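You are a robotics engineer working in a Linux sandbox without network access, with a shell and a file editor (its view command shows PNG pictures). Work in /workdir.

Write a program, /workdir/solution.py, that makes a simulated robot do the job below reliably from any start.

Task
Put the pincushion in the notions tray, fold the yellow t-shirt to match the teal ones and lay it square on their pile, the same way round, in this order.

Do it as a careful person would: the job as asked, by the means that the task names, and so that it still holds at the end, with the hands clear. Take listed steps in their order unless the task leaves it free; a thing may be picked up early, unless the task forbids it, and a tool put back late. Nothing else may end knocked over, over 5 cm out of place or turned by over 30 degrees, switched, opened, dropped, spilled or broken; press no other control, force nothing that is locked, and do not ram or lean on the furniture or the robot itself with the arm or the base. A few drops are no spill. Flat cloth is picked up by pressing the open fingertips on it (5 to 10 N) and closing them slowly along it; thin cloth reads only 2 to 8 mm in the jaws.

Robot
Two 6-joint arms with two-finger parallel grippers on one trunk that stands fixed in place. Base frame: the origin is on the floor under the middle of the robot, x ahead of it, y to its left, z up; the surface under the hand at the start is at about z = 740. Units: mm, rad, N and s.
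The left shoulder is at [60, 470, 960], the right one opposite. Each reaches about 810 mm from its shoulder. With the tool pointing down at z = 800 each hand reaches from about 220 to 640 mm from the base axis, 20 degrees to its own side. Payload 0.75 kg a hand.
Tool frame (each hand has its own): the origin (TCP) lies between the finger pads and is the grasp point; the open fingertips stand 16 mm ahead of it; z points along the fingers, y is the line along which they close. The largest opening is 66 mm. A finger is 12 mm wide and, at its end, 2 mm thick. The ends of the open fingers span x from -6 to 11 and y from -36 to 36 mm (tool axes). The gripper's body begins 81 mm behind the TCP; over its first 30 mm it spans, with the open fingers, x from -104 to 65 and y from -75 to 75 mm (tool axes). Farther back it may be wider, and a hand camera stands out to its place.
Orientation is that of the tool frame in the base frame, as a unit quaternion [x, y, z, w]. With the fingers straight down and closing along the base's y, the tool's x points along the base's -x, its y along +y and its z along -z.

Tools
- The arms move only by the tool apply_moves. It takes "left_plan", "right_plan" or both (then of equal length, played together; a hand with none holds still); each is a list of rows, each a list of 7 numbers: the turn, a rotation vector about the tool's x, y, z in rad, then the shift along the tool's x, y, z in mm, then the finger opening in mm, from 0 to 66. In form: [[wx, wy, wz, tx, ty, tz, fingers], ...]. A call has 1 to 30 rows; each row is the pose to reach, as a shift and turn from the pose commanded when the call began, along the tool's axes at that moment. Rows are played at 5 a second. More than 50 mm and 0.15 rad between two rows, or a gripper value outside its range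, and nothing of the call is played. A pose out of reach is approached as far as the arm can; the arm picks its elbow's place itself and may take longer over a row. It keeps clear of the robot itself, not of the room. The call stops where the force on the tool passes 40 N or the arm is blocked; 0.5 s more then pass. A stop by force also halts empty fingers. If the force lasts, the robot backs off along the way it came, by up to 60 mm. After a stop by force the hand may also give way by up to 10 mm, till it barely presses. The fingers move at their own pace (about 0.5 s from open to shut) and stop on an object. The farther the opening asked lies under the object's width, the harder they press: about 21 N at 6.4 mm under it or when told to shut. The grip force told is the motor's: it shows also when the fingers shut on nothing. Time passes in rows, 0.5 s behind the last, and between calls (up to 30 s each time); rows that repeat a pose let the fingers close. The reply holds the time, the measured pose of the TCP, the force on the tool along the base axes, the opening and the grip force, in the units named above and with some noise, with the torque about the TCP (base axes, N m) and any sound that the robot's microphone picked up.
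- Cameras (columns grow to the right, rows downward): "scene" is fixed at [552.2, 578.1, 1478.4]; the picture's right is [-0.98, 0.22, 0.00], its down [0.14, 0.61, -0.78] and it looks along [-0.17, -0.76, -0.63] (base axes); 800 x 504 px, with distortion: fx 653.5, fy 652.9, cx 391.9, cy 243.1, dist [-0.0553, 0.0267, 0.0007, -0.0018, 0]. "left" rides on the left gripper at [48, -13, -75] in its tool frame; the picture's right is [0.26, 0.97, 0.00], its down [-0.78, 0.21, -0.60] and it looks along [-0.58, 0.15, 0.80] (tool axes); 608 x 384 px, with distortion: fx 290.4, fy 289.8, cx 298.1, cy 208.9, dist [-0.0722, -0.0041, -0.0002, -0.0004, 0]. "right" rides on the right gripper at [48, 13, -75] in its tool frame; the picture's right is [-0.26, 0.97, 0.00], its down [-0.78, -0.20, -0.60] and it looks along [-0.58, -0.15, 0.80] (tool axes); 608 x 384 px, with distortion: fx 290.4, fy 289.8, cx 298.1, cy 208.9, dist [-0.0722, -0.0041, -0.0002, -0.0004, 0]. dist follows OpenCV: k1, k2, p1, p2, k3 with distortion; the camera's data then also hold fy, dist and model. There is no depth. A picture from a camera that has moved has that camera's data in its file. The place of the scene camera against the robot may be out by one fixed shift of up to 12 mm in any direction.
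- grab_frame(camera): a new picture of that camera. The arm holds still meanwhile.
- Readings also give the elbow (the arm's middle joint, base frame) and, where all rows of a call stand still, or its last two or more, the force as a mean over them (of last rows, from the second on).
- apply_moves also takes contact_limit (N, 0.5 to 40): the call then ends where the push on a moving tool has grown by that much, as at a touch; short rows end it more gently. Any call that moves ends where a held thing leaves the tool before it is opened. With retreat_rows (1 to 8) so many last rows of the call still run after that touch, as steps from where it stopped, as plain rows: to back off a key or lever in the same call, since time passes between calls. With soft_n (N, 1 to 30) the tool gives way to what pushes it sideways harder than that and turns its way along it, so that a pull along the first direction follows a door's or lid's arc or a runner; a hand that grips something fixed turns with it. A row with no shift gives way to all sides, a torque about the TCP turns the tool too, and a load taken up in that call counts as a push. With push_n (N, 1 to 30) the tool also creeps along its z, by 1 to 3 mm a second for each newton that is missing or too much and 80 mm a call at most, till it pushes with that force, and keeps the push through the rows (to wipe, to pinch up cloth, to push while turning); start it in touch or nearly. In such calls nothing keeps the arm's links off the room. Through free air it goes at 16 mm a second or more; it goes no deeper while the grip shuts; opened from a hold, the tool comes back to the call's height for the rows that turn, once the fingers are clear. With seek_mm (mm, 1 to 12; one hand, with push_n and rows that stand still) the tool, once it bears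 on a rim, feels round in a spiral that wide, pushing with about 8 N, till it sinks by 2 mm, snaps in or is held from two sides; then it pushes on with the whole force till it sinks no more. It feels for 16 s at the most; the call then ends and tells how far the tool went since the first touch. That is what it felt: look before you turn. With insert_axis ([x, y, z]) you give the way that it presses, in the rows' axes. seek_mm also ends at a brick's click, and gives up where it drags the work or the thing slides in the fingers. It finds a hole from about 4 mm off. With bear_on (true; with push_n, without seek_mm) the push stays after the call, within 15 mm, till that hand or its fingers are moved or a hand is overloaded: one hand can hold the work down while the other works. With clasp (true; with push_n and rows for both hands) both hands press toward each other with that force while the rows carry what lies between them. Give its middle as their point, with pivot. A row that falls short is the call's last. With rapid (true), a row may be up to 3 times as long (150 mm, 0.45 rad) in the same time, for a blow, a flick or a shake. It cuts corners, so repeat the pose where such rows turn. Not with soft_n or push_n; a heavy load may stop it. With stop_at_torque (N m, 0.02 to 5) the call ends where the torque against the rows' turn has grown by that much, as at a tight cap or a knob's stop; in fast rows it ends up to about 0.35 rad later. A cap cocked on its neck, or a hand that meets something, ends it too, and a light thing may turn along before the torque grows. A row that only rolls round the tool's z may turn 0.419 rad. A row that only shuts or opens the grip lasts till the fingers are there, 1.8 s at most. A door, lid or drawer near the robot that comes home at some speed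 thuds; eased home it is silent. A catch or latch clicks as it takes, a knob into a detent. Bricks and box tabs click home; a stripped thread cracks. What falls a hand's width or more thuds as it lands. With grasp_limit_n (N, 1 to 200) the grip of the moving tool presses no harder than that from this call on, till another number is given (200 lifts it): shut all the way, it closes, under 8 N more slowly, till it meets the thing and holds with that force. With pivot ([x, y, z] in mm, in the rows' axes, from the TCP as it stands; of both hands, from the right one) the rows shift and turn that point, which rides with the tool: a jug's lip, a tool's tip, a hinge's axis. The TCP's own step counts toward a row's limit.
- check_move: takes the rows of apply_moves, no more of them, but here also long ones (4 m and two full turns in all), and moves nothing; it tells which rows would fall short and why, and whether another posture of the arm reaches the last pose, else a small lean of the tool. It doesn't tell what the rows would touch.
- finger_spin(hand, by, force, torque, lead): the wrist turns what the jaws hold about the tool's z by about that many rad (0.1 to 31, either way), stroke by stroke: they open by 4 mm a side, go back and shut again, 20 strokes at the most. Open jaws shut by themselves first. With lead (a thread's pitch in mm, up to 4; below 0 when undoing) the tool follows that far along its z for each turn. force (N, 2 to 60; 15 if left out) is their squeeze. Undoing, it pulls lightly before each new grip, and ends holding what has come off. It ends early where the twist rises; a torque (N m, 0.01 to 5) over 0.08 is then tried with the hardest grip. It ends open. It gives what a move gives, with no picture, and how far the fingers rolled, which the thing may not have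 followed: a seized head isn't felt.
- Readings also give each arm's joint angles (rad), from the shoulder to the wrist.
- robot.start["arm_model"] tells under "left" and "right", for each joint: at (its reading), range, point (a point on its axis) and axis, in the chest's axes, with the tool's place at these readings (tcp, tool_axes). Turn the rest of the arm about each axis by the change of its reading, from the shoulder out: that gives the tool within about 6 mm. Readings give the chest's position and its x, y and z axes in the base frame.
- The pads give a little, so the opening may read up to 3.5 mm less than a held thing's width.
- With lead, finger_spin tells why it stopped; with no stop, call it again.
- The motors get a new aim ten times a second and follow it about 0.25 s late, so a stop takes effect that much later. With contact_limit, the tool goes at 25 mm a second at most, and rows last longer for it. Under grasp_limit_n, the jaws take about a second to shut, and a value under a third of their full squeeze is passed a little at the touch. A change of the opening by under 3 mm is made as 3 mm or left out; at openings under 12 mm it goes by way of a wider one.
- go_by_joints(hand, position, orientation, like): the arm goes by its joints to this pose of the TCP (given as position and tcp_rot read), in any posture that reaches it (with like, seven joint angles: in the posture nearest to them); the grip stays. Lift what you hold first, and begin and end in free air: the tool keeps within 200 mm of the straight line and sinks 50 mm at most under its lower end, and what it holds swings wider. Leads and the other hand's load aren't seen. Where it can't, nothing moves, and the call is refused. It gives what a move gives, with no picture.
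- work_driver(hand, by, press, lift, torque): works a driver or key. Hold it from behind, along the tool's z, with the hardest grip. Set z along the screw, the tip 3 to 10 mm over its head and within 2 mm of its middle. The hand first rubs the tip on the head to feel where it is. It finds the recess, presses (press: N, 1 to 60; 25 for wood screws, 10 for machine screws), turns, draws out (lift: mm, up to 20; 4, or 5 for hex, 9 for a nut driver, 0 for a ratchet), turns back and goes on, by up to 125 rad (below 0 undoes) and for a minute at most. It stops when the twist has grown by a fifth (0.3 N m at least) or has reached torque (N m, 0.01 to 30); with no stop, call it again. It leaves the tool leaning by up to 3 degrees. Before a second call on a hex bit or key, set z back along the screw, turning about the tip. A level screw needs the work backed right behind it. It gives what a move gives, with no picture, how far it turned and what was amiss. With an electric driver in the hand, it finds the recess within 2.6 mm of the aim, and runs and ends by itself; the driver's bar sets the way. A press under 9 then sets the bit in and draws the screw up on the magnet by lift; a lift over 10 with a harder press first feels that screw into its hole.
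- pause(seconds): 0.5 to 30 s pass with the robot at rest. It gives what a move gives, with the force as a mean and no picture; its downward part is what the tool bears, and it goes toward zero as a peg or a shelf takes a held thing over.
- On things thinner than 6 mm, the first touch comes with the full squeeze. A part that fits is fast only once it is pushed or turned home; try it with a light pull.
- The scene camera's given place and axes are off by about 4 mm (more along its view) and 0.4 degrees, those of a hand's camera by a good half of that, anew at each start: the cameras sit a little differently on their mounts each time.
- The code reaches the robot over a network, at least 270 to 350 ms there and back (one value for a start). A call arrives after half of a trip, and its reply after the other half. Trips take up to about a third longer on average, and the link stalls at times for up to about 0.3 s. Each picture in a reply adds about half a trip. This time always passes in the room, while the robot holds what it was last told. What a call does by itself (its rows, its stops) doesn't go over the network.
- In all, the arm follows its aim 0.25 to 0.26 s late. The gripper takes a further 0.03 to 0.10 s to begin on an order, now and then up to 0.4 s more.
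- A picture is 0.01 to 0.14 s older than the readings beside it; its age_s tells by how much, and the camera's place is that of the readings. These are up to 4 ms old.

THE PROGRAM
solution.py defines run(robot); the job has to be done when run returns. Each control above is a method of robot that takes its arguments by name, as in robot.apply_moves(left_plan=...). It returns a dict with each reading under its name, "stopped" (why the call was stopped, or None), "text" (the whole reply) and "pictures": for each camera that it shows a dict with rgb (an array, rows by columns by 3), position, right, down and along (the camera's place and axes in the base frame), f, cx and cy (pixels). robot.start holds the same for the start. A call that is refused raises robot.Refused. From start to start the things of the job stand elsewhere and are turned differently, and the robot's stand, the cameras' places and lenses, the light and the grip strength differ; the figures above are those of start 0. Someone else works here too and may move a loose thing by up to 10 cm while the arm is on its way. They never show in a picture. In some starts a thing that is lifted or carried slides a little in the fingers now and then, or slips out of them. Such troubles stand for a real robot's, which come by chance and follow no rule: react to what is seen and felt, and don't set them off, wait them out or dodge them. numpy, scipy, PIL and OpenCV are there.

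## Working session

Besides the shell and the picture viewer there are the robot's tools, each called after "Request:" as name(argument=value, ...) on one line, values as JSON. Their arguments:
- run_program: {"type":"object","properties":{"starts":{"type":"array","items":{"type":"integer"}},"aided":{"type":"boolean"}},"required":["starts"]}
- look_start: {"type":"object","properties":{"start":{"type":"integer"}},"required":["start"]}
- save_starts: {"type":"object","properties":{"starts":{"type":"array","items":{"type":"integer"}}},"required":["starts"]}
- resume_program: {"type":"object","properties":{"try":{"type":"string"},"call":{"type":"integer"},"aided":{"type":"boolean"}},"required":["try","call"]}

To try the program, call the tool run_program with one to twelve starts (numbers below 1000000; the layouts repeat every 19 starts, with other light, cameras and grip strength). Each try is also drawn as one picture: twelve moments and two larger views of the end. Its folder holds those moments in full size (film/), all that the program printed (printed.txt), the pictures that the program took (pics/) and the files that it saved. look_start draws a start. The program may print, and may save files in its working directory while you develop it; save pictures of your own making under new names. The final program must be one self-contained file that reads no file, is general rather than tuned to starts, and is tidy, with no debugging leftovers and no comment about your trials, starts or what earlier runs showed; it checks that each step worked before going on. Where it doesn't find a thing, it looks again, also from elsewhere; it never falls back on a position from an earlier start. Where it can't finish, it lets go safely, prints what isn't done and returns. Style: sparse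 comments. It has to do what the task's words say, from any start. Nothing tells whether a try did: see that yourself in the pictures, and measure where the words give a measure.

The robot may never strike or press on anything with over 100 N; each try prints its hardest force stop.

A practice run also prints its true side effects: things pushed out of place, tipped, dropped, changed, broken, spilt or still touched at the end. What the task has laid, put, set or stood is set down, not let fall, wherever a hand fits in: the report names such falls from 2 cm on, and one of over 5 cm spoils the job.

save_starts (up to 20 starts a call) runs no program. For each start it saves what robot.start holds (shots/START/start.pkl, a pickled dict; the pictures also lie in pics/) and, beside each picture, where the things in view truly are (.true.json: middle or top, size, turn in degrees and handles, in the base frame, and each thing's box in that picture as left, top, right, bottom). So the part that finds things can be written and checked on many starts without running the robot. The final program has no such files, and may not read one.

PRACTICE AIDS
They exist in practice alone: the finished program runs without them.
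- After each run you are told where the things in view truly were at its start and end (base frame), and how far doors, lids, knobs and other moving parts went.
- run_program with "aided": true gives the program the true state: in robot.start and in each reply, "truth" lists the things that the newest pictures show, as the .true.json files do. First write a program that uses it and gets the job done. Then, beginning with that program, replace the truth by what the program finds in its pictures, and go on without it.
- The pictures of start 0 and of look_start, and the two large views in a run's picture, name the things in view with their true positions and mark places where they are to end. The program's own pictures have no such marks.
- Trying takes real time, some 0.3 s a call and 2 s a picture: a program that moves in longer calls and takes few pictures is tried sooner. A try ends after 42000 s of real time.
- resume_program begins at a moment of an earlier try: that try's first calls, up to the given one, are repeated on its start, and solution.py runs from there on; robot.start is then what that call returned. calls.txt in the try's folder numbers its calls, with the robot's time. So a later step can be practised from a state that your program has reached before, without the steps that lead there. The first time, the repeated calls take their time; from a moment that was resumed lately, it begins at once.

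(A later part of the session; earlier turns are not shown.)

```bash
cd /workdir && cat src/a_geom.py src/b_view.py src/c_rig.py
```

```text
"""Pincushion into the tray, then spread, fold and stack the yellow t-shirt."""
from itertools import permutations, product

import cv2
import numpy as np
from scipy import ndimage, optimize
from scipy.spatial.transform import Rotation

HANDS = ("left", "right")
SIGN = {"left": 1.0, "right": -1.0}
SHOULDER = {hand: np.array([60.0, 470.0 * SIGN[hand], 960.0]) for hand in HANDS}
UPPER_ARM, FOREARM, WRIST = 305.85, 300.0, 199.75
FINGERTIP = 16.0
GRIPPER_CORNERS = np.array([(x, y, -81 - FINGERTIP) for x, y in ((65, 25), (65, -25), (15, 75), (15, -75),
                                                                 (-104, 45), (-104, -45))])
OPEN = 66.0
TABLE = 740.0
UP = np.array([0.0, 0.0, 1.0])


class Failed(Exception):
    """A step can't be done."""


# ---------------------------------------------------------------- geometry

def norm(v):
    return np.linalg.norm(v, axis=-1)


def unit(v):
    return v / np.maximum(norm(v), 1e-9)[..., None]


def dot(a, b):
    return (a * b).sum(axis=-1)


def turn(rotvec):
    return Rotation.from_rotvec(rotvec).as_matrix()


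def rotvec(R):
    return Rotation.from_matrix(R).as_rotvec()


def heading(v):
    return float(np.degrees(np.arctan2(v[1], v[0])))


def toward(degrees):
    return np.array([np.cos(np.radians(degrees)), np.sin(np.radians(degrees))])


def wrap(degrees, period=360.0):
    return (degrees + period / 2) % period - period / 2


def left_of(v):
    return np.array([-v[1], v[0]])


def at(xy, height=0.0):
    return np.array([xy[0], xy[1], TABLE + height])


def tool(yaw, lean=(0.0, 0.0)):
    """Fingers down with the camera facing yaw, then their tips swung along the vector lean (degrees)."""
    lean = np.radians(lean)
    swing = np.stack([lean[..., 1], -lean[..., 0], 0 * lean[..., 0]], axis=-1)
    return turn(swing) @ turn(np.radians(yaw) * UP) @ np.diag([-1.0, 1.0, -1.0])


def outward(hand, point):
    return unit(np.asarray(point)[:2] - SHOULDER[hand][:2])


def joint_lines(hand, p, R):
    """Directions of the six joint axes at a tool pose, and a point on each."""
    wrist = p - WRIST * R[..., 2]
    shoulder = SHOULDER[hand] + 0 * wrist
    span = norm(wrist - shoulder)[..., None]
    ahead = unit(wrist - shoulder)
    side = unit(np.cross(UP, ahead))
    cos_bend = np.clip((span ** 2 + UPPER_ARM ** 2 - FOREARM ** 2) / (2 * span * UPPER_ARM), -1, 1)
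    elbow = shoulder + UPPER_ARM * (cos_bend * ahead + np.sqrt(1 - cos_bend ** 2) * np.cross(ahead, side))
    forearm = unit(wrist - elbow)
    axes = [UP + 0 * side, side, side, forearm, unit(np.cross(forearm, R[..., 2])), R[..., 2]]
    return np.array(axes), np.array([shoulder, shoulder, elbow, wrist, wrist, wrist])


def joint_shift(lines, offsets):
    """The rigid motion (Q, t) of the tool when the joints turn by the offsets."""
    Q, t = np.eye(3), np.zeros(3)
    for step, point in zip(turn(lines[0] * offsets[:, None]), lines[1]):
        Q, t = Q @ step, t + Q @ (point - step @ point)
    return Q, t


def joint_steps(hand, start, end):
    """The joints' turns in degrees between two nearby tool poses."""
    axes, points = joint_lines(hand, *end)
    jacobian = np.vstack([np.cross(axes, end[0] - points).T, axes.T])
    return np.degrees(np.linalg.lstsq(jacobian, np.r_[end[0] - start[0], rotvec(end[1] @ start[1].T)], rcond=None)[0])


def joint_lag(hand, p, R, sense):
    """How far weight and friction leave the joints off their command, when they last moved in that sense."""
    axes, points = joint_lines(hand, p, R)
    load = dot(np.cross(UP, points[3] + 50 * R[:, 2] - points), axes) / 300
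    sag = np.array([0, -0.27, 0.28, 0, 0, 0]) + np.array([0, 0.9, 0.27, 3.6, 1.9, 0]) * load
    friction = np.array([0.25, 0.47 * abs(load[1]), 0.58, 0.17, 0.2, 0.37])
    return np.radians(sag - friction * sense)


def gripper_corners(tip, R):
    return tip + np.swapaxes(R @ GRIPPER_CORNERS.T, -1, -2)


def reachable(hand, tip, R):
    """Whether the fingertips get there well inside the joint limits, clear of table and base plate."""
    axes, points = joint_lines(hand, tip - FINGERTIP * R[..., 2], R)
    span = norm(points[3] - points[0])
    pitch = np.arccos(np.clip(dot(axes[3], axes[5]), -1, 1))
    roll = np.degrees(np.arctan2(dot(np.cross(axes[4], R[..., 1]), axes[5]), dot(axes[4], R[..., 1])))
    upright = wrap(heading(outward(hand, tip)) - np.degrees(np.arctan2(-R[..., 1, 0], -R[..., 0, 0])))
    corners = gripper_corners(tip, R)
    clear = (corners[..., 2] > TABLE + 4) & ((corners[..., 0] > 188) | (corners[..., 2] > 888))
    return ((span > 170) & (span < 590) & (pitch > 0.25) & (pitch < 2.08) & clear.all(axis=-1)
            & (dot(axes[4], axes[1]) > 0.1) & (np.abs(upright + wrap(roll - upright)) < 165))


def least_lean(hand, tip, yaw, lean, direction):
    """The lean, changed as little as possible along direction so that the arm reaches; else None."""
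    extra = np.array(sorted(range(-30, 95), key=abs), float)
    leans = lean + extra[:, None] * direction
    good = reachable(hand, tip, tool(yaw, leans))
    return leans[np.argmax(good)] if good.any() else None


# ---------------------------------------------------------------- pictures

# Where the open fingers stand in a hand camera's picture, with a margin.
FINGERS = {
    "left": [[(0, 132), (130, 114), (219, 110), (220, 156), (104, 384), (0, 384)],
             [(386, 158), (402, 156), (608, 256), (608, 384), (410, 384), (381, 196)]],
    "right": [[(608, 122), (470, 106), (382, 103), (381, 150), (503, 384), (608, 384)],
              [(215, 152), (199, 150), (0, 256), (0, 384), (190, 384), (220, 190)]],
}


class View:
    """A hand camera's picture, white-balanced on the table top."""

    def __init__(self, hand, picture, p, R):
        self.hand, self.R = hand, R
        self.lines = joint_lines(hand, p, R)
        self.read_place = np.array(picture["position"], float)
        self.read_axes = np.array([picture[k] for k in ("right", "down", "along")], float).T
        self.place, self.axes = self.read_place, self.read_axes
        self.K = np.array([[picture["f"], 0, picture["cx"]],
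                           [0, picture.get("fy", picture["f"]), picture["cy"]], [0, 0, 1]])
        self.dist = np.array(picture.get("dist", np.zeros(5)), float)
        rgb = np.asarray(picture["rgb"], np.float32)
        fingers = np.zeros(rgb.shape[:2], np.uint8)
        for outline in FINGERS[hand]:
            cv2.fillPoly(fingers, [np.array(outline)], 1)
        self.clear = fingers == 0
        pixels = cv2.blur(rgb, (5, 5))[self.clear][::7]
        least = pixels.min(axis=1)
        white = pixels[least >= 0.85 * np.percentile(least, 97)]
        self.rgb = rgb / np.maximum(np.median(white, axis=0), 1)

    def correct(self, error):
        """Place the camera by an arm's errors: six joint offsets, the mount's turn and shift."""
        Q, t = joint_shift(self.lines, error[:6])
        self.axes = Q @ turn(self.R @ error[6:9]) @ self.read_axes
        self.place = Q @ (self.read_place + self.R @ error[9:12]) + t
        return self

    def project(self, points):
        q = (np.asarray(points, float) - self.place) @ self.axes
        x, y = (q[..., i] / np.maximum(q[..., 2], 1e-6) for i in (0, 1))
        k1, k2, p1, p2, _ = self.dist
        r2 = np.minimum(x * x + y * y, 2.5)
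        gain = 1 + k1 * r2 + k2 * r2 * r2
        u = x * gain + 2 * p1 * x * y + p2 * (r2 + 2 * x * x)
        v = y * gain + 2 * p2 * x * y + p1 * (r2 + 2 * y * y)
        uv = np.stack([u, v], axis=-1) * np.diag(self.K)[:2] + self.K[:2, 2]
        return np.where(r2[..., None] < 2.5, uv, -100.0)

    def rays(self, pixels):
        pixels = np.array(pixels, float).reshape(-1, 1, 2)
        xy = cv2.undistortPointsIter(pixels, self.K, self.dist, None, None, (3, 30, 1e-8))[:, 0]
        return np.column_stack([xy, np.ones(len(xy))])

    def ground(self, rays, height=0.0):
        rays = rays @ self.axes.T
        reach = (self.place[2] - TABLE - height) / np.maximum(-rays[..., 2:], 1e-3)
        return self.place[:2] + rays[..., :2] * reach

    def table_borders(self):
        """Straight borders of the white top, as pairs of rays with the top on their left."""
        rgb = cv2.undistort(self.rgb, self.K, self.dist)
        clear = cv2.undistort(self.clear.astype(np.float32), self.K, self.dist) > 0.99
        soft = cv2.blur(rgb, (3, 3))
        white = (soft.min(axis=2) > 0.78 * soft.max(axis=2)) & (soft.min(axis=2) > 0.35) & clear
        blue = np.clip(200 * rgb[..., 2], 0, 255).astype(np.uint8)
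        found = cv2.createLineSegmentDetector().detect(blue)[0]
        borders = []
        for a, b in ([] if found is None else found.reshape(-1, 2, 2).astype(float)):
            if norm(b - a) < 35:
                continue
            along, normal = np.linspace(a, b, 12), left_of(unit(b - a))

            def beside(image, offset):
                return ndimage.map_coordinates(image, (along + offset * normal).T[::-1], order=0).mean()

            if beside(blue, 3) > beside(blue, -3):
                a, b, normal = b, a, -normal
            if min(beside(white, -4), beside(white, -10)) > 0.7 and beside(clear, 3) > 0.7:
                borders.append((np.array([a, b]) - self.K[:2, 2]) / np.diag(self.K)[:2])
        return np.concatenate([np.reshape(borders, (-1, 2, 2)), np.ones((len(borders), 2, 1))], axis=2)


# ---------------------------------------------------------------- calibration

ERROR_SPREAD = np.r_[np.radians([2, 0.7, 0.7, 4, 3, 3]), np.radians([0.25] * 3), [1.5] * 3]
SIDE_AXIS = np.array([0, 0, 1, 1])
SIDE_SIGN = np.array([-1.0, 1.0, -1.0, 1.0])


def calibrate(views):
    """Fit both arms' errors so that all views show the same rectangular table top.

    Returns the errors, the top's sides (near, far, right, left) and the pixels of border that agree."""
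    borders = [view.table_borders() for view in views]
    lengths = [norm(b[:, 1] - b[:, 0]) * view.K[0, 0] for view, b in zip(views, borders)]

    def place(x):
        errors = dict(zip(HANDS, x[:24].reshape(2, 12) * ERROR_SPREAD))
        for view in views:
            view.correct(errors[view.hand])
        return errors

    def classify():
        kinds, offsets = [], []
        for view, b in zip(views, borders):
            ends = view.ground(b)
            run = ends[:, 1] - ends[:, 0]
            bearing = np.degrees(np.arctan2(-run[:, 0], run[:, 1]))
            off = np.abs(wrap(bearing[:, None] - np.array([180, 0, -90, 90])))
            kind = off.argmin(axis=1)
            offsets.append(ends.mean(axis=1)[np.arange(len(b)), SIDE_AXIS[kind]])
            kinds.append(np.where(off.min(axis=1) < 16, kind, -1))
        return kinds, offsets

    def misses(x, kinds, directions_only):
        place(x)
        out = []
        for view, b, kind in zip(views, borders, kinds):
            rays = b @ view.axes.T / norm(b)[..., None]
            axis, row = SIDE_AXIS[kind], np.arange(len(b))
            if directions_only:
                miss = np.cross(rays[:, 0], rays[:, 1])[row, 1 - axis][:, None] * [0.5, -0.5]
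            else:
                normal = np.zeros((len(b), 3))
                normal[row, axis] = view.place[2] - TABLE
                normal[:, 2] = x[24 + kind] - view.place[axis]
                miss = np.einsum("nkj,nj->nk", rays, normal / norm(normal)[:, None])
            out.append(np.where(kind[:, None] >= 0, miss * view.K[0, 0], 100.0))
        return np.concatenate(out)

    def refine(x, kinds, directions_only, tolerance):
        for _ in range(3):
            miss = misses(x, kinds, directions_only)
            trust = 1 / (1 + (miss ** 2).mean(axis=1) / tolerance ** 2)
            weight = trust * np.sqrt(np.concatenate(lengths) / 100) / max(tolerance, 0.6)

            def cost(y):
                return np.r_[(misses(y, kinds, directions_only) * weight[:, None]).ravel(), y[:24]]

            now = cost(x)
            J = np.array([cost(x + step) - now for step in 1e-3 * np.eye(28)]).T / 1e-3
            x = x - np.linalg.solve(J.T @ J + 1e-6 * np.eye(28), J.T @ now)
        return x

    x = np.zeros(28)
    place(x)
    for tolerance in (6, 3, 1.5):
        x = refine(x, classify()[0], True, tolerance)
    kinds, offsets = classify()
    kind, offset, length = map(np.concatenate, (kinds, offsets, lengths))
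    for side in range(4):
        out, weight = SIDE_SIGN[side] * offset[kind == side], length[kind == side]
        if not len(out):
            return None
        support = (np.abs(out[:, None] - out) < 30) @ weight
        outermost = out[support > 0.3 * support.max()].max()
        x[24 + side] = SIDE_SIGN[side] * out[np.argmax(support * (out > outermost - 80))]
    for tolerance in (12, 6, 3, 1.5, 0.8):
        x = refine(x, classify()[0], False, tolerance)
    good = np.abs(misses(x, classify()[0], False)).max(axis=1) < 1.5
    owner = np.concatenate([[view.hand] * len(b) for view, b in zip(views, borders)])
    return place(x), x[24:], min(length[good & (owner == hand)].sum() for hand in HANDS)


# ---------------------------------------------------------------- arms

def way(tip=None, yaw=None, lean=None, opening=None, step=45.0):
    """A waypoint of the fingertips, with the mm a row toward it.

    What is left out stays, but a new place is taken upright."""
    if lean is None and tip is not None:
        lean = (0.0, 0.0)
    parts = zip((tip, yaw, lean, opening, step), (3, 1, 2, 1, 1))
    return np.concatenate([np.full(n, np.nan if part is None else part, float) for part, n in parts])


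def blend(a, b, n):
    return [{hand: a[hand] + (b[hand] - a[hand]) * k / n for hand in a} for k in range(1, n + 1)]


class Rig:
    """Moves the fingertips in true coordinates. An aim is tip (3), yaw, lean (2) and opening."""

    def __init__(self, robot):
        self.robot, self.last = robot, robot.start
        self.error = {hand: np.zeros(12) for hand in HANDS}
        self.shelf = np.array([400.0, 300.0])
        self.sent, self.aim, self.sense, self.unsure = {}, {}, {}, set()
        for hand in HANDS:
            self.adopt(hand, self.opening(hand))

    def reading(self, hand):
        return (np.array(self.last[hand + "_position"], float),
                Rotation.from_quat(self.last[hand + "_tcp_rot"]).as_matrix())

    def shifted(self, hand, p, R, offsets):
        Q, t = joint_shift(joint_lines(hand, p, R), offsets)
        return Q @ p + t, Q @ R

    def pose(self, hand):
        p, R = self.shifted(hand, *self.reading(hand), self.error[hand][:6])
        return p + FINGERTIP * R[:, 2], R

    def tip(self, hand):
        return self.pose(hand)[0]

    def opening(self, hand):
        return self.last[hand + "_opening"]

    def adopt(self, hand, opening):
        """Take the measured pose as the commanded one, which it is only roughly."""
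        self.sent[hand], self.sense[hand] = self.reading(hand), np.zeros(6)
        self.unsure.add(hand)
        tip, R = self.pose(hand)
        lean = np.degrees(np.arccos(np.clip(-R[2, 2], -1, 1))) * unit(R[:2, 2])
        upright = tool(0.0, lean) @ np.diag([-1.0, 1.0, -1.0])
        yaw, near = heading(-upright.T @ R[:, 0]), heading(outward(hand, tip))
        self.aim[hand] = way(tip, near + wrap(yaw - near), lean, min(opening, OPEN))[:7]

    def command(self, hand, aim):
        R = tool(aim[3], aim[4:6])
        return self.shifted(hand, aim[:3] - FINGERTIP * R[:, 2], R, -self.error[hand][:6])

    def into_shelf(self, aim):
        """How far the hand would stand in the shelves at the table's left side."""
        R = tool(aim[3], aim[4:6])
        wrist = aim[:3] - (WRIST + FINGERTIP) * R[:, 2]
        points = np.vstack([gripper_corners(aim[:3], R), aim[:3] + 20, wrist + 45])[:, :2] - self.shelf
        return np.minimum(points[:, 1], 2 * points[:, 0] + 40).max()

    def within_reach(self, hand, aim):
        """The aim, leaned as far as needed and, at the very limit, drawn a little toward the shoulder."""
        out = outward(hand, aim)
        for short in range(0, 90, 5):
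            tip = aim[:3] - short * np.append(out, 0)
            tip[0] += short * 2 * (aim[0] < 300)
            lean = least_lean(hand, tip, aim[3], aim[4:6], out)
            if lean is not None:
                found = np.r_[tip, aim[3], lean, aim[6]]
                found[1] -= max(self.into_shelf(found), 0)
                return found
        raise Failed(f"the {hand} hand can't reach {aim[:3].round()}")

    def rows_between(self, a, b, step):
        need = 1.0
        for hand in a:
            (p, R), (q, S) = self.command(hand, a[hand]), self.command(hand, b[hand])
            need = max(need, norm(q - p) / step, norm(rotvec(R.T @ S)) / 0.12)
        return int(np.ceil(need - 1e-6))

    def plan(self, ways):
        rows = [{hand: self.aim[hand] for hand in ways}]
        for k in range(max(map(len, ways.values()))):
            start = rows[-1]
            wanted = {hand: w[k] if k < len(w) else way() for hand, w in ways.items()}
            goal = {hand: self.within_reach(hand, np.where(np.isnan(w[:7]), start[hand], w[:7]))
                    for hand, w in wanted.items()}
            for row in blend(start, goal, self.rows_between(start, goal, min(w[7] for w in wanted.values()))):
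                row = {hand: self.within_reach(hand, aim) for hand, aim in row.items()}
                rows += blend(rows[-1], row, self.rows_between(rows[-1], row, 48))
        return rows[1:]

    def lead(self, hand, aim):
        """The command that makes the soft joints come to rest at the aim."""
        pose = self.command(hand, aim)
        steps = joint_steps(hand, self.command(hand, self.aim[hand]), pose)
        self.aim[hand], self.sense[hand] = aim, np.clip(self.sense[hand] + steps / 0.2, -1, 1)
        return self.shifted(hand, *pose, -joint_lag(hand, *pose, self.sense[hand]))

    def move(self, ways, **options):
        """Take each hand through its waypoints, both in step. Returns why it stopped, or None."""
        rows = self.plan(ways)
        while rows:
            origin, before = dict(self.sent), {hand: self.aim[hand][6] for hand in ways}
            played = [{hand: np.r_[np.zeros(6), before[hand]] for hand in ways}]
            while rows and len(played) < 29:
                row = {}
                for hand, aim in rows.pop(0).items():
                    (p, R), (q, S) = origin[hand], self.lead(hand, aim)
                    row[hand] = np.r_[rotvec(R.T @ S), R.T @ (q - p), np.clip(aim[6], 0, OPEN)]
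                    self.sent[hand] = q, S
                jumps = np.array([row[hand] - played[-1][hand] for hand in ways])
                parts = max(norm(jumps[:, :3]).max() / 0.145, norm(jumps[:, 3:6]).max() / 49.5)
                played += blend(played[-1], row, int(parts) + 1)
                if max(norm(row[hand][:3]) for hand in ways) > 2.6:
                    break
            plans = {hand + "_plan": [row[hand].tolist() for row in played[1:]] for hand in ways}
            self.last = self.robot.apply_moves(**plans, **options)
            stop = self.last["stopped"] or next((key for key in self.last if "approached" in key), None)
            if stop:
                for hand in ways:
                    kept = all(row[hand][6] == before[hand] for row in played)
                    self.adopt(hand, before[hand] if kept else self.opening(hand))
                return stop
        return None

    def settle(self, hand):
        """After a stop, go to the aim by the joints: that tells exactly what pose is commanded."""
        if hand in self.unsure:
            p, R = self.lead(hand, self.within_reach(hand, self.aim[hand]))
            self.last = self.robot.go_by_joints(hand=hand, position=p.tolist(),
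                                                orientation=Rotation.from_matrix(R).as_quat().tolist(),
                                                like=list(self.last[hand + "_joint angles"]))
            self.sent[hand] = p, R
            self.unsure.discard(hand)

    def view(self, hand):
        picture = self.robot.grab_frame(camera=hand)["pictures"][hand]
        return View(hand, picture, *self.reading(hand)).correct(self.error[hand])
```

```bash
cd /workdir && cat src/d_map.py src/e_shirt.py src/z_run.py; cat dev/build.sh; cat dev/hooks.py; cat tmp/x.py tmp/v.py dev/r1.py; cat tmp/ff.py
```

```text
# ---------------------------------------------------------------- maps of the table

CELL = 2.0
ORIGIN = np.array([100.0, -820.0])
GRID = ORIGIN + CELL * np.stack(np.meshgrid(np.arange(440), np.arange(640)), axis=-1)


def is_yellow(r, g, b):
    return (b < 0.66 * g) & (g > 0.55 * r) & (g < 1.05 * r) & (r > 0.15)


def is_red(r, g, b):
    return (g < 0.62 * r) & (b > 0.66 * g) & (r > 0.15)


def is_teal(r, g, b):
    return (g > 1.11 * r) & (b > 1.06 * r) & (g > 0.12) & (r < 0.68)


def is_wood(r, g, b):
    return (b > 0.56 * g) & (b < 0.83 * g) & (g > 0.66 * r) & (g < 0.95 * r) & (r > 0.3)


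def top_down(view, height, grid=GRID):
    """The view as a map at that height over the table, and where it shows anything."""
    points = np.concatenate([grid, np.full(grid.shape[:2] + (1,), TABLE + height)], axis=-1)
    u, v = np.moveaxis(view.project(points).astype(np.float32), -1, 0)
    seen = cv2.remap(view.clear.astype(np.float32), u, v, cv2.INTER_LINEAR) > 0.99
    return cv2.remap(view.rgb, u, v, cv2.INTER_LINEAR), seen


def footprint(views, colour, height):
    """Where every view that sees a place shows the colour, and where any view sees."""
    agreed, known = np.ones(GRID.shape[:2], bool), np.zeros(GRID.shape[:2], bool)
    for view in views:
        rgb, seen = top_down(view, height)
        match = colour(*np.moveaxis(cv2.GaussianBlur(rgb, (0, 0), 0.6), -1, 0))
        seen &= match | ~grow(rgb.max(axis=2) < 0.28, 4)
        agreed &= match | ~seen
        known |= seen
    return agreed & known, known


def seam_map(views, colour, height):
    """Thin dark lines on cloth of that colour."""
    seams = np.zeros(GRID.shape[:2], np.float32)
    for view in views:
        rgb, seen = top_down(view, height)
        shade = np.log(rgb[..., 1] + 0.05)
        inside = grow(seen & colour(*np.moveaxis(rgb, -1, 0)), -6)
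        ridge = cv2.GaussianBlur(shade, (0, 0), 3.0) - cv2.GaussianBlur(shade, (0, 0), 0.9)
        seams = np.maximum(seams, np.where(inside, ridge, 0))
    return seams


def grow(mask, mm):
    size = 2 * int(round(abs(mm) / CELL)) + 1
    operation = cv2.dilate if mm > 0 else cv2.erode
    return operation(mask.astype(np.uint8), cv2.getStructuringElement(cv2.MORPH_ELLIPSE, (size, size))) > 0


def blobs(mask):
    """The mask's separate parts without their holes, largest first."""
    labels, count = ndimage.label(ndimage.binary_fill_holes(mask))
    sizes = np.bincount(labels.ravel())[1:]
    return [labels == k + 1 for k in np.argsort(-sizes)[:min(count, 6)]]


def area(mask):
    return mask.sum() * CELL ** 2


def depth_in(mask):
    return cv2.distanceTransform(mask.astype(np.uint8), cv2.DIST_L2, 5) * CELL


def lookup(image, points):
    index = (np.asarray(points, float) - ORIGIN) / CELL
    flat = ndimage.map_coordinates(image.astype(float, copy=False), index.reshape(-1, 2).T[::-1], order=1)
    return flat.reshape(index.shape[:-1])


def outline(mask):
    contours, _ = cv2.findContours(mask.astype(np.uint8), cv2.RETR_EXTERNAL, cv2.CHAIN_APPROX_NONE)
    return ORIGIN + CELL * max(contours, key=cv2.contourArea)[:, 0]


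def filled(polygon):
    mask = np.zeros(GRID.shape[:2], np.uint8)
    return cv2.fillPoly(mask, [np.round((polygon - ORIGIN) / CELL).astype(np.int32)], 1) > 0


class Box:
    """A rectangle on the table; its axis runs along its length."""

    def __init__(self, centre, axis, length=0.0, width=0.0):
        self.centre, self.axis, self.length, self.width = np.array(centre, float), axis, length, width

    @classmethod
    def around(cls, mask, near=None):
        centre, (a, b), angle = cv2.minAreaRect(GRID[mask].astype(np.float32))
        axis = toward(angle)
        if (b > a) if near is None else (abs(axis @ near) < 0.707):
            axis, a, b = left_of(axis), b, a
        return cls(centre, axis if near is None or axis @ near > 0 else -axis, a, b)

    def point(self, along, across=0.0):
        return self.centre + np.multiply.outer(along, self.axis) + np.multiply.outer(across, left_of(self.axis))

    def local(self, points):
        return (points - self.centre) @ np.array([self.axis, left_of(self.axis)]).T

    def mask(self, margin=0.0):
        return (np.abs(self.local(GRID)) < np.array([self.length, self.width]) / 2 + margin).all(axis=-1)


CUSHION_SIZE, CUSHION_HEIGHT = 53.0, 33.0
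TRAY_FLOOR, TRAY_RIM = 5.0, 22.0
PILE_LENGTH, PILE_WIDTH, PILE_TOP = 199.0, 180.0, 40.0


def find_cushion(views, top, floor=0.0):
    red = footprint(views, is_red, floor + CUSHION_HEIGHT / 2)[0]
    for part in blobs(grow(grow(red & top, 4), -4)):
        hull = filled(cv2.convexHull(GRID[part].astype(np.float32))[:, 0])
        box = Box.around(hull)
        if 0.65 * CUSHION_SIZE < box.width and box.length < 1.45 * CUSHION_SIZE and area(part) > 0.7 * area(hull):
            return GRID[hull].mean(axis=0)
    return None


def find_tray(views, top):
    wood = footprint(views, is_wood, TRAY_RIM - 4)[0]
    for part in blobs(grow(grow(grow(grow(wood & top, -2), 2), 6), -6)):
        box = Box.around(part)
        if 120 < box.length < 210 and 70 < box.width < 145:
            return box
    return None


def free_spot(views, tray):
    """The place in the tray farthest from its rim and from what lies in it."""
    wood, known = footprint(views, is_wood, TRAY_RIM - 4)
    room = depth_in(tray.mask(-4) & (grow(grow(wood, 6), -6) | ~known))
    return GRID[room > room.max() - 3].mean(axis=0) if room.max() > 10 else tray.centre


def pile_sized(box, tolerance):
    return max(abs(box.length - PILE_LENGTH), abs(box.width - PILE_WIDTH)) < tolerance


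def find_pile(views, top):
    """The teal shirts, with the box's axis pointing to the collar."""
    parts = blobs(grow(grow(footprint(views, is_teal, PILE_TOP / 2 - 2)[0] & top, -4), 4))
    if not parts or area(parts[0]) < 0.5 * PILE_LENGTH * PILE_WIDTH:
        return None
    seams, box = seam_map(views, is_teal, PILE_TOP), Box.around(parts[0])
    collar = max((box.axis, -box.axis), key=lambda end: (seams[Box(box.centre + 58 * end, end, 50, 80).mask()] ** 2).mean())
    return Box(box.centre, collar, box.length, box.width)


# ---------------------------------------------------------------- the shirt's shape

# Points on the flat shirt's outline, along and across it from the middle of its top edge.
NECKLINE = [(u, side * v) for u, v in ((0, 0), (3, 25), (7, 45), (-5, 65)) for side in (1, -1)]
SHOULDER_SEAM = [(-18, 85), (-32, 105)]
SIDE_SEAM = [(u, 140) for u in range(-200, -321, -20)]
HEM_WIDTH, SHIRT_LENGTH, NECK_DEPTH = 283.0, 372.0, 60.0


def flank(hand):
    return [(u, SIGN[hand] * v) for u, v in SHOULDER_SEAM + SIDE_SEAM]


class Shirt:
    """The yellow cloth as some views show it."""

    def __init__(self, mask, views):
        self.mask, self.views = mask, views
        self.rim = outline(mask)
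        self.depth = (depth_in(mask) - depth_in(~mask)).astype(float)
        disc = cv2.getStructuringElement(cv2.MORPH_ELLIPSE, (25, 25)).astype(np.float32)
        self.bluntness = lookup(cv2.filter2D(mask.astype(np.float32), -1, disc / disc.sum()), self.rim)

    def inset(self, point, depth):
        cloth = GRID[self.mask]
        apart = norm(cloth - point)
        return point + depth * unit(cloth[apart < apart.min() + 40].mean(axis=0) - point)

    def tip(self):
        """The point that sticks out farthest from the bulk."""
        bulk = grow(grow(self.mask, -44), 44)
        out = lookup(depth_in(~bulk), self.rim) if bulk.any() else norm(self.rim - self.rim.mean(axis=0))
        return self.rim[np.argmax(out + 0.1 * self.rim[:, 1])]

    def ends(self):
        apart = norm(self.rim[:, None] - self.rim)
        return self.rim[list(np.unravel_index(apart.argmax(), apart.shape))]

    def corners(self):
        bluntness = self.bluntness + 1e-7 * np.arange(len(self.rim))
        return self.rim[(bluntness == ndimage.minimum_filter1d(bluntness, 31, mode="wrap")) & (bluntness < 0.435)]

    def trailing_pair(self, held, pick=max):
        """After a lay: the corner that hung lowest, and the held point farthest from it (or nearest)."""
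        line = Box(np.mean(held, axis=0), unit(held[1] - held[0]))
        behind = line.local(self.rim)[:, 1] * np.sign(line.local(GRID[self.mask])[:, 1].mean())
        lowest = self.rim[np.argmax(behind - 200 * self.bluntness)]
        mate = pick(held, key=lambda point: norm(point - lowest))
        near = norm(self.rim - mate) < 60
        if not near.any():
            return None
        return lowest, self.rim[near][np.argmax(norm(self.rim[near] - lowest))]

    def hem(self, after_lay=False):
        """The corners of a stitched edge that may be the hem, else None. A lay may have left it bent."""
        seams, edges = seam_map(self.views, is_yellow, 3), []
        for a, b in permutations(self.corners(), 2):
            edge, length = Box((a + b) / 2, unit(b - a)), norm(b - a)
            shortest, roundest = (0.62, 38) if after_lay and edge.axis[1] < -0.97 else (0.78, 24)
            if not shortest * HEM_WIDTH < length < 1.06 * HEM_WIDTH:
                continue
            along = length * np.linspace(-0.42, 0.42, 30)
            bulge = lookup(self.depth, edge.point(along))
            uneven = np.abs(np.polyval(np.polyfit(along, bulge, 2), along) - bulge).max()
            behind = lookup(self.mask, edge.point(along[:, None], np.arange(25, 80, 10)))
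            beside = lookup(self.mask, edge.point(np.array([[-1], [1]]) * (length / 2 + 45), np.arange(0, 50, 10)))
            stitching = lookup(seams, edge.point(along[:, None], np.arange(7, 17, 2) - bulge[:, None])).max(axis=1)
            if (-24 < bulge.min() and bulge.max() < roundest and uneven < 9 and behind.mean() > 0.93
                    and beside.mean() < 0.15 and (np.percentile(stitching, [20, 50]) > [0.016, 0.027]).all()):
                edges.append((a, b))
        return max(edges, key=lambda edge: norm(edge[0] - edge[1]), default=None)

    def fit(self, points, frame):
        """The frame near the given one that brings the points onto the outline, and how far they miss it."""
        along, across = np.array(points, float).T

        def moved(x):
            return Box(frame.centre + x[:2], toward(heading(frame.axis) + x[2] / 3))

        fit = optimize.least_squares(lambda x: lookup(self.depth, moved(x).point(along, across)), np.zeros(3),
                                     loss="soft_l1", f_scale=5, x_scale=10, max_nfev=25)
        return moved(fit.x), np.sqrt((fit.fun ** 2).mean())

    def flat(self):
        """The frame at the collar if the shirt lies spread out, else None."""
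        if area(self.mask) < 0.8 * HEM_WIDTH * SHIRT_LENGTH:
            return None
        middle, points = GRID[self.mask].mean(axis=0), NECKLINE + flank("left") + flank("right")
        frame, miss = min((self.fit(points, Box(middle + 175 * toward(angle), toward(angle)))
                           for angle in range(0, 360, 30)), key=lambda found: found[1])
        body = lookup(self.mask, frame.point(np.arange(-325, -55, 10)[:, None], np.arange(-115, 116, 10)))
        return frame if miss < 9 and body.mean() > 0.985 else None

    def full_length(self, frame):
        return np.ptp(self.extent(frame)[:, 0]) > SHIRT_LENGTH - 8

    def roughness(self, frame):
        """The worst of the spread shirt's faults, each as a share of what a good fold bears."""
        left, right = frame.local(np.array(self.outermost(frame, -1, 1)))
        narrowest = np.diff(self.span(frame, np.arange(-340, -190, 20))).min()
        return max(self.wrinkles(frame) / 0.035, (HEM_WIDTH - narrowest) / 16, abs(left[0] - right[0]) / 14,
                   abs(heading(frame.axis)) / 6)

    def wrinkles(self, frame):
        """The contrast of the deepest creases in the spread shirt's body."""
        grid, depths = frame.point(np.arange(-335, -90, CELL)[:, None], np.arange(-115, 116, CELL)), []
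        for view in self.views:
            rgb, seen = top_down(view, 3, grid)
            shade = np.log(rgb[..., 1] + 0.05)
            ridge = cv2.GaussianBlur(shade, (0, 0), 7) - cv2.GaussianBlur(shade, (0, 0), 2)
            depths.append(ridge[grow(seen & is_yellow(*np.moveaxis(rgb, -1, 0)), -20)])
        return np.percentile(np.concatenate(depths), 99)

    def outermost(self, frame, along, across):
        """The two points of the outline that lie farthest along a direction and its mirror image."""
        rim = frame.local(self.rim)
        return tuple(self.rim[np.argmax(rim @ [along, side * across])] for side in (1, -1))

    def centred(self, frame, sides=(1, -1)):
        """The frame through the middles of the front's neck band and of the waist; None if no band shows."""
        band = self.neck_band(frame)
        if band is None:
            return None
        right, left = np.median(self.span(frame, np.arange(-300, -210, 20)), axis=0)
        across = np.mean([(left if side > 0 else right) - side * HEM_WIDTH / 2 for side in sides])
        axis = unit(band - frame.point(-260, across))
        return Box(band + NECK_DEPTH * axis, axis)

    def span(self, frame, along, reach=6.0):
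        """The right and left bounds at places along the frame."""
        rim = frame.local(self.rim)
        cuts = [rim[np.abs(rim[:, 0] - u) < reach, 1] for u in along]
        return np.array([(cut.min(), cut.max()) if len(cut) else (0, 0) for cut in cuts])

    def tucked(self, frame, sides):
        """Whether those long edges (0: right, 1: left) run where a folded shirt has them."""
        edges = np.abs(self.span(frame, np.arange(-340, -50, 20))[:, sides])
        return 48 < edges.min() and edges.max() < PILE_WIDTH / 2 + 14

    def untidiness(self, pile):
        """The worst of the folded shirt's faults on the pile, each as a share of what still looks neat."""
        bounds = self.extent(pile)
        band = self.neck_band(Box(pile.point(bounds[1, 0] - 8), pile.axis), PILE_TOP + 14)
        if band is None:
            return np.inf
        overhang = bounds * [[-1], [1]] - [PILE_LENGTH / 2, PILE_WIDTH / 2]
        gaps = 1 - area(self.mask) / np.ptp(bounds, axis=0).prod()
        return max(overhang.max() / 17, -overhang.min() / 20, np.abs(overhang.sum(axis=0)).max() / 22, gaps / 0.17,
                   abs(pile.local(band)[1] - bounds[:, 1].mean()) / 18)

    def extent(self, frame):
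        """Rows of the least and the greatest local coordinates."""
        rim = frame.local(self.rim)
        return np.array([rim.min(axis=0), rim.max(axis=0)])

    def face_up(self, frame):
        return self.neck_band(frame, contrast=0.035) is not None

    def neck_band(self, frame, height=5.0, contrast=0.022):
        """The lowest point of the front's U-shaped neck band; None where it doesn't show."""
        across = np.arange(-36, 37, 3)
        u, v = np.meshgrid(np.arange(-76, -40, 2), np.arange(-34, 35, 2))
        seams = seam_map(self.views, is_yellow, height)
        clarity = np.max([np.percentile(lookup(seams, frame.point(u[..., None] + across ** 2 / bend, v[..., None] + across)),
                                        25, axis=-1) for bend in (36, 44, 54, 66)], axis=0)
        best = clarity.argmax()
        return frame.point(u.flat[best], v.flat[best]) if clarity.max() > contrast else None


def find_shirt(views, top):
    parts = blobs(grow(grow(footprint(views, is_yellow, 5)[0] & top, -2), 2))
    return Shirt(parts[0], views) if parts and area(parts[0]) > 8000 else None


def run(robot):
    job = Job(robot)
    to_do = ["the pincushion is not in the tray", "the yellow t-shirt is not folded neatly on the pile in its place"]
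    try:
        job.survey()
        job.put_cushion_away()
        to_do.pop(0)
        job.stack_shirt()
        print("Done: the pincushion is in the tray, and the yellow t-shirt is folded on the pile.")
    except (Failed, robot.Refused) as reason:
        print(f"Not done: {'; '.join(to_do)} ({reason}).")
    try:
        job.let_go()
    except (Failed, robot.Refused) as reason:
        print(f"The hands could not be taken away ({reason}).")
#!/bin/sh
cd /workdir; if [ "$1" = clean ]; then cat src/[a-z]_*.py > solution.py; else cat src/[a-z]_*.py dev/hooks.py "$@" > solution.py; fi; python3 -c "import ast;ast.parse(open('solution.py').read())"; wc -l solution.py
import time, pickle, os, traceback
np.set_printoptions(suppress=True, linewidth=220, precision=1)
T0 = time.time(); DEV = dict(n=0, truth={}, calls=0)
def log(*a):
    with open("log.txt", "a") as f: print(*a, file=f)
def show(m): return np.ascontiguousarray(np.swapaxes(m, 0, 1)[::-1, ::-1])
class Spy:
    def __init__(s, robot): s.r = robot; s.start = robot.start; s.Refused = robot.Refused; s.note(robot.start)
    def note(s, r):
        for t in r.get("truth", []) or []:
            n = t["name"]
            if "teal" in n: n = "teal_top" if t["centre"][2] > 760 else "teal_low"
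            if n == "notions tray" and "top" not in t: continue
            DEV["truth"][n] = t
        if "t" in r: DEV["t"] = r["t"]
        return r
    def __getattr__(s, k):
        def f(**kw):
            DEV["calls"] += 1
            return s.note(getattr(s.r, k)(**kw))
        return f
BALLS = np.array([(0, 48, -110, 32), (0, -48, -110, 32), (0, 0, -110, 36), (50, 0, -95, 24), (-98, 0, -140, 34), (-55, 0, -145, 22), (0, 0, -160, 40), (0, 0, -216, 48), (0, 0, -50, 25)], float)
def balls(h, a):
    R = tool(a[3], a[4:6]); _, pts = joint_lines(h, a[:3] - FINGERTIP * R[:, 2], R)
    return np.vstack([a[:3] + BALLS[:, :3] @ R.T, np.linspace(pts[3], pts[2], 6)]), np.r_[BALLS[:, 3], [48] * 6]
def hand_gap(aims):
    (p, r), (q, s) = (balls(h, aims[h]) for h in HANDS); return (norm(p[:, None] - q) - r[:, None] - s).min()
_move = Rig.move
def move(self, ways, **o):
    rows = self.plan(ways); g = min(hand_gap({**self.aim, **row}) for row in rows)
    if g < 25: log("  GAP", round(g))
    r = _move(self, ways, **o)
    odd = [l for l in self.last["text"].split("\n") if l and not l.startswith(("t:", "left_", "right_", "chest", "left joints allow", "right joints allow", "stop"))]
    if odd: log("  TEXT", odd)
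    log(f"  c{DEV['calls']} t={self.last['t']:.1f} w={time.time()-T0:.0f}", *[f"| {h[0]} {self.aim[h].round().astype(int).tolist()} err {self.tip(h)-self.aim[h][:3]} F {np.array(self.last[h+'_ft_force']).round().astype(int)} op {self.opening(h)}" for h in ways], r or "")
    return r
Rig.move = move
_view = Rig.view
def view(self, hand):
    v = _view(self, hand); DEV["n"] += 1; v.n = DEV["n"]
    pickle.dump(dict(hand=hand, place=v.place, axes=v.axes, K=v.K, dist=v.dist, R=v.R, lines=v.lines, read_place=v.read_place, read_axes=v.read_axes,
                     jpg=cv2.imencode(".png", np.clip(v.rgb * 180, 0, 255).astype(np.uint8))[1], truth=dict(DEV["truth"]), call=DEV["calls"]), open(f"v{v.n:03d}_{hand}.pkl", "wb"))
    return v
Rig.view = view
def mosaic(views, height=5):
    acc = np.zeros(GRID.shape[:2] + (3,), np.float32); W = np.zeros(GRID.shape[:2], np.float32)
    for v in views:
        rgb, seen = top_down(v, height); w = seen * (1.0 / (60 + norm(GRID - v.place[:2]))) ** 6 * 1e14 * np.minimum(depth_in(seen), 20) * np.where(rgb.max(2) < .28, 1e-3, 1)
        acc += rgb * w[..., None]; W += w
    return np.clip(acc / np.maximum(W, 1e-20)[..., None] * 225, 0, 255).astype(np.uint8)[:, :, ::-1].copy()
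def shot(job, name, marks=(), views=None, height=5, box=(170, 770, -290, 370), lines=()):
    im = mosaic(views, height); px = lambda p: tuple(int(round(c)) for c in (np.asarray(p[:2]) - ORIGIN) / CELL)
    Y = DEV["truth"].get("yellow t-shirt")
    if Y:
        for c, col in zip(Y["own_corners"] + [Y["neck"]], [(255, 0, 0), (255, 200, 0), (0, 0, 255), (255, 0, 255), (0, 160, 0)]): cv2.circle(im, px(c), 2, col, -1)
    for m in marks: cv2.drawMarker(im, px(m), (0, 0, 0), cv2.MARKER_TILTED_CROSS, 6)
    for l in lines: cv2.polylines(im, [np.array([px(p) for p in l])], True, (200, 0, 0), 1)
    a, b = px(box[::2]), px(box[1::2]); im = show(im[max(a[1], 0):b[1], max(a[0], 0):b[0]])
    DEV["s"] = DEV.get("s", 0) + 1; cv2.imwrite(f"m{DEV['s']:02d}_{name}.png", im)
    pickle.dump(dict(error=job.rig.error, sides=job.sides, pile=job.pile and vars(job.pile), tray=job.tray and vars(job.tray)), open("state.pkl", "wb"))
    log(f"SHOT {DEV['s']} {name} c{DEV['calls']} v{DEV['n']}", {k: Y[k] for k in ("own_corners", "neck", "lies_open", "top_z", "corners")} if Y else "")
def scene(job, name):
    r = job.rig.robot.grab_frame(camera="scene"); DEV["s"] = DEV.get("s", 0) + 1
    cv2.imwrite(f"s{DEV['s']:02d}_{name}.png", r["pictures"]["scene"]["rgb"][:, :, ::-1])
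    Y = DEV["truth"].get("yellow t-shirt")
    log(f"SCENE {DEV['s']} {name} c{DEV['calls']}", {k: Y[k] for k in ("own_corners", "neck", "top_z")} if Y else "", DEV["truth"].get("teal_top", {}).get("centre"))
def hand_pic(job, hand, name):
    v = job.rig.view(hand); DEV["s"] = DEV.get("s", 0) + 1
    cv2.imwrite(f"s{DEV['s']:02d}_{name}.png", np.clip(v.rgb * 220, 0, 255).astype(np.uint8)[:, :, ::-1])
def layout(robot):
    return int(np.argmin(norm(np.array(STARTS) - robot.start["left_position"])))
STARTS = [[288.4,18.2,1037.7],[347.8,56.5,970.0],[342.8,85.1,1005.0],[285.6,46.8,1056.9],[351.0,38.0,1004.6],[347.5,64.6,1024.0],[340.4,94.2,1029.4],[351.7,21.0,969.2],[336.0,109.4,1001.5],[286.6,39.9,1045.4],[341.7,88.3,970.6],[327.7,132.1,1031.3],[321.6,147.2,1045.0],[331.7,122.3,1008.4],[344.3,75.4,970.4],[333.5,116.2,1030.3],[324.5,141.7,1061.6],[338.0,103.2,971.2],[275.7,86.8,1047.9]]
def own(): return np.array(DEV["truth"]["yellow t-shirt"]["own_corners"])[:, :2]
def which(p):
    if "yellow t-shirt" not in DEV["truth"]: return "?"
    d = norm(own() - p[:2]); return f"{['hem0','hem1','A','B'][d.argmin()]}@{d.min():.0f}"
def traced(name):
    f = getattr(Job, name)
    def g(job, *a, **k):
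        if name == "search":
            c = DEV["calls"]; r = f(job, *a, **k)
            if DEV["calls"] > c: log("SEARCHED", a[0])
            return r
        log(f"> {name} c{DEV['calls']}"); r = f(job, *a, **k); log(f"< {name}", r if isinstance(r, (bool, type(None))) else ""); return r
    setattr(Job, name, g)
for _n in ("survey", "take_cushion", "set_cushion", "string_out", "shake_out", "spread", "tuck_side", "fold_sides", "slide_pile", "lay_on_pile", "clear_pile", "let_go", "search"): traced(_n)
_pinch = Job.pinch
def pinch(job, grips, *a, **k):
    log("PINCH", {h: None if g is None else (g[:2].round().tolist(), which(g)) for h, g in grips.items()}); r = _pinch(job, grips, *a, **k); log("  held", r); return r
Job.pinch = pinch
_see = Job.see_shirt
def see_shirt(job, *a, **k):
    s = _see(job, *a, **k); H = s.hem(True); F = s.flat()
    shot(job, "see", marks=list(s.corners()), views=s.views, lines=[H] if H else [])
    C = F and s.centred(F)
    log("  area", area(s.mask), "hem", H and (which(H[0]), which(H[1])), "flat", F and (F.centre, round(heading(F.axis), 1), np.ptp(s.extent(F)[:, 0]).round(), s.face_up(F), C and bool(s.full_length(C)) and round(float(s.roughness(C)), 2)))
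    return s
Job.see_shirt = see_shirt
_next = Job.next_lay
def next_lay(*a):
    r = _next(*a); log("NEXT", r[0]); return r
Job.next_lay = staticmethod(next_lay)
_tucked = Shirt.tucked
def tucked(s, frame, sides):
    r = _tucked(s, frame, sides); log("NOTE", "side1" if len(sides) == 1 else "strip", r, frame.centre, round(heading(frame.axis), 1), s.span(frame, np.arange(-340, -40, 40)).round().astype(int).T.tolist(), s.extent(frame)[:, 0]); return r
Shirt.tucked = tucked
def teal():
    T = DEV["truth"]; return [(T[k]["centre"][:2], T[k]["yaw"] + 90) for k in ("teal_top", "teal_low") if k in T]
def est(job): return job.pile.centre.round().tolist(), round(heading(job.pile.axis), 1), round(job.pile.length), round(job.pile.width)
_seep = Job.see_pile
def see_pile(job):
    r = _seep(job); log("PILE", est(job), teal()); return r
Job.see_pile = see_pile
def stack_shot(job, S, name):
    t = DEV["truth"].get("teal_top"); P = Box(t["centre"][:2], toward(t["yaw"] + 90), 199, 180) if t else job.pile; Y = DEV["truth"].get("yellow t-shirt")
    g = P.point(*np.meshgrid(np.arange(150, -150, -1.), np.arange(150, -150, -1.), indexing="ij")); im = np.clip(top_down(S.views[1], 55, g)[0] * 225, 0, 255).astype(np.uint8)[:, :, ::-1].copy()
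    px = lambda p: np.int32(150 - P.local(p)[..., ::-1])
    cv2.polylines(im, [px(S.rim)], True, (0, 0, 255), 1); cv2.rectangle(im, (60, 50), (240, 250), (200, 0, 0), 1)
    for c in (Y["corners"] + [Y["neck"]] if Y else []): cv2.circle(im, tuple(map(int, px(np.array(c[:2])))), 2, (0, 0, 0), -1)
    DEV["s"] = DEV.get("s", 0) + 1; cv2.imwrite(f"k{DEV['s']:02d}_{name}.png", im); b = S.extent(job.pile)
    log("STACK", name, f"v{DEV['n']} c{DEV['calls']}", "untidy", round(S.untidiness(job.pile), 2), "ext", b.round().ravel(), "gaps", round(1 - area(S.mask) / np.ptp(b, axis=0).prod(), 2), "est", P.local(job.pile.centre).round(), round(wrap(heading(job.pile.axis) - heading(P.axis))),
        *(["corners", P.local(np.array(Y["corners"])[:, :2]).round().astype(int).tolist(), "neck", P.local(np.array(Y["neck"][:2])).round(), "top", Y["top_z"], "own", P.local(own()).round().astype(int).tolist(), teal()] if Y else []))
_stack = Job.see_stack
def see_stack(job):
    S = _stack(job)
    if S: stack_shot(job, S, "stack")
    return S
Job.see_stack = see_stack
_run = run
def run(robot):
    try: vary(layout(robot)); _run(Spy(robot))
    except Exception:
        log(traceback.format_exc()); print(traceback.format_exc()[-300:])
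    print("wall", round(time.time() - T0), "t", DEV.get("t"))
def vary(L): pass
def experiment(job, frame, ext):
    global FOLD_GRIP
    along, pile = ext[1] - TOP_HALF, Box(job.pile.point(2, 3), job.pile.axis)
    job.rig.move({"right": [job.rise("right", CLEAR), OVERLOOK["right"]]})
    FOLD_GRIP = GRIP0
    job.pinch({hand: job.at_fold(hand, frame, along, 0, 45, BITE) for hand in HANDS})
    def ways(steps):
        global FOLD_GRIP
        out = {h: [] for h in HANDS}
        for f, u, z, step, g in steps:
            FOLD_GRIP = g
            for h in HANDS: out[h].append(job.at_fold(h, f, u, z, step))
        return out
    w = ways([(frame, along + 30, 130, 30, GRIP1), (frame, along + 60, 255, 30, GRIP1), (pile, 120, 255, 25, GRIP1)])
    job.carry({h: [job.rise(h, 12)] + w[h] for h in HANDS}); scene(job, "hang")
    job.carry(ways([(pile, 105, 222, 15, GRIP1), (pile, 15, 150, 15, GRIP1)])); scene(job, "half")
    job.carry(ways([(pile, -48, 88, 15, (GRIP0 + GRIP1) / 2), (pile, -75, 60, 12, GRIP0)]))
    job.release(HANDS, 40); scene(job, "done"); job.see_stack()
GRIP0, GRIP1, BITE = 52, 46, 64
def restore(robot):
    job = Job(Spy(robot)); rig = job.rig; S = min(STATES, key=lambda s: abs(s["t"] - robot.start["t"]))
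    rig.error = {h: np.array(e) for h, e in S["error"].items()}; job.sides = near, far, right, left = S["sides"]; rig.shelf = np.array([near + 270, left])
    job.top = ((GRID > [near + 3, right + 8]) & (GRID < [far - 8, left - 2])).all(axis=-1)
    job.tray = Box(S["tray"][0], np.array(S["tray"][1]), *S["tray"][2:]); job.pile = Box(S["pile"][:2], toward(S["pile"][2]), *S["pile"][3:])
    for h in HANDS: rig.adopt(h, OPEN); rig.settle(h)
    return job, Box(S["frame"][:2], toward(S["frame"][2])), S["ext"]
def run(robot):
    try:
        job, frame, ext = restore(robot); experiment(job, frame, ext)
    except Exception: log(traceback.format_exc()); print(traceback.format_exc()[-600:])
    print("wall", round(time.time() - T0)); print("".join(l for l in open("log.txt") if l.startswith(("STACK", "  GAP", "  held"))))
import sys,os; A=sys.argv[1:]; sys.argv=['x']; exec(open('/workdir/dev/fake.py').read().split("if __name__")[0])
for n in map(int,A[1:]):
    os.chdir('/workdir'); r=Fake(n,SH['N']); os.system('rm -rf tmp/fake; mkdir -p tmp/fake'); g={}; exec(compile(open('solution.py').read(),'/workdir/solution.py','exec'),g); g['LAYS']=5; g['Shirt'].roughness=lambda s,f:0.5; g['Shirt'].tucked=lambda s,f,k:True
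    J=g['Job']; f=J.slide_pile
    def sp(job,goal):
        f(job,goal); r.T['teal_top']['centre'][:2]=job.pile.centre; r.T['teal_top']['yaw']=g['heading'](job.pile.axis)-90
    J.slide_pile=sp
    os.chdir('tmp/fake'); print('start',n); g['run'](r); os.system(f"grep -Ev '^  c|SHOT' log.txt | cut -c1-150 | tail -{A[0]}")
```

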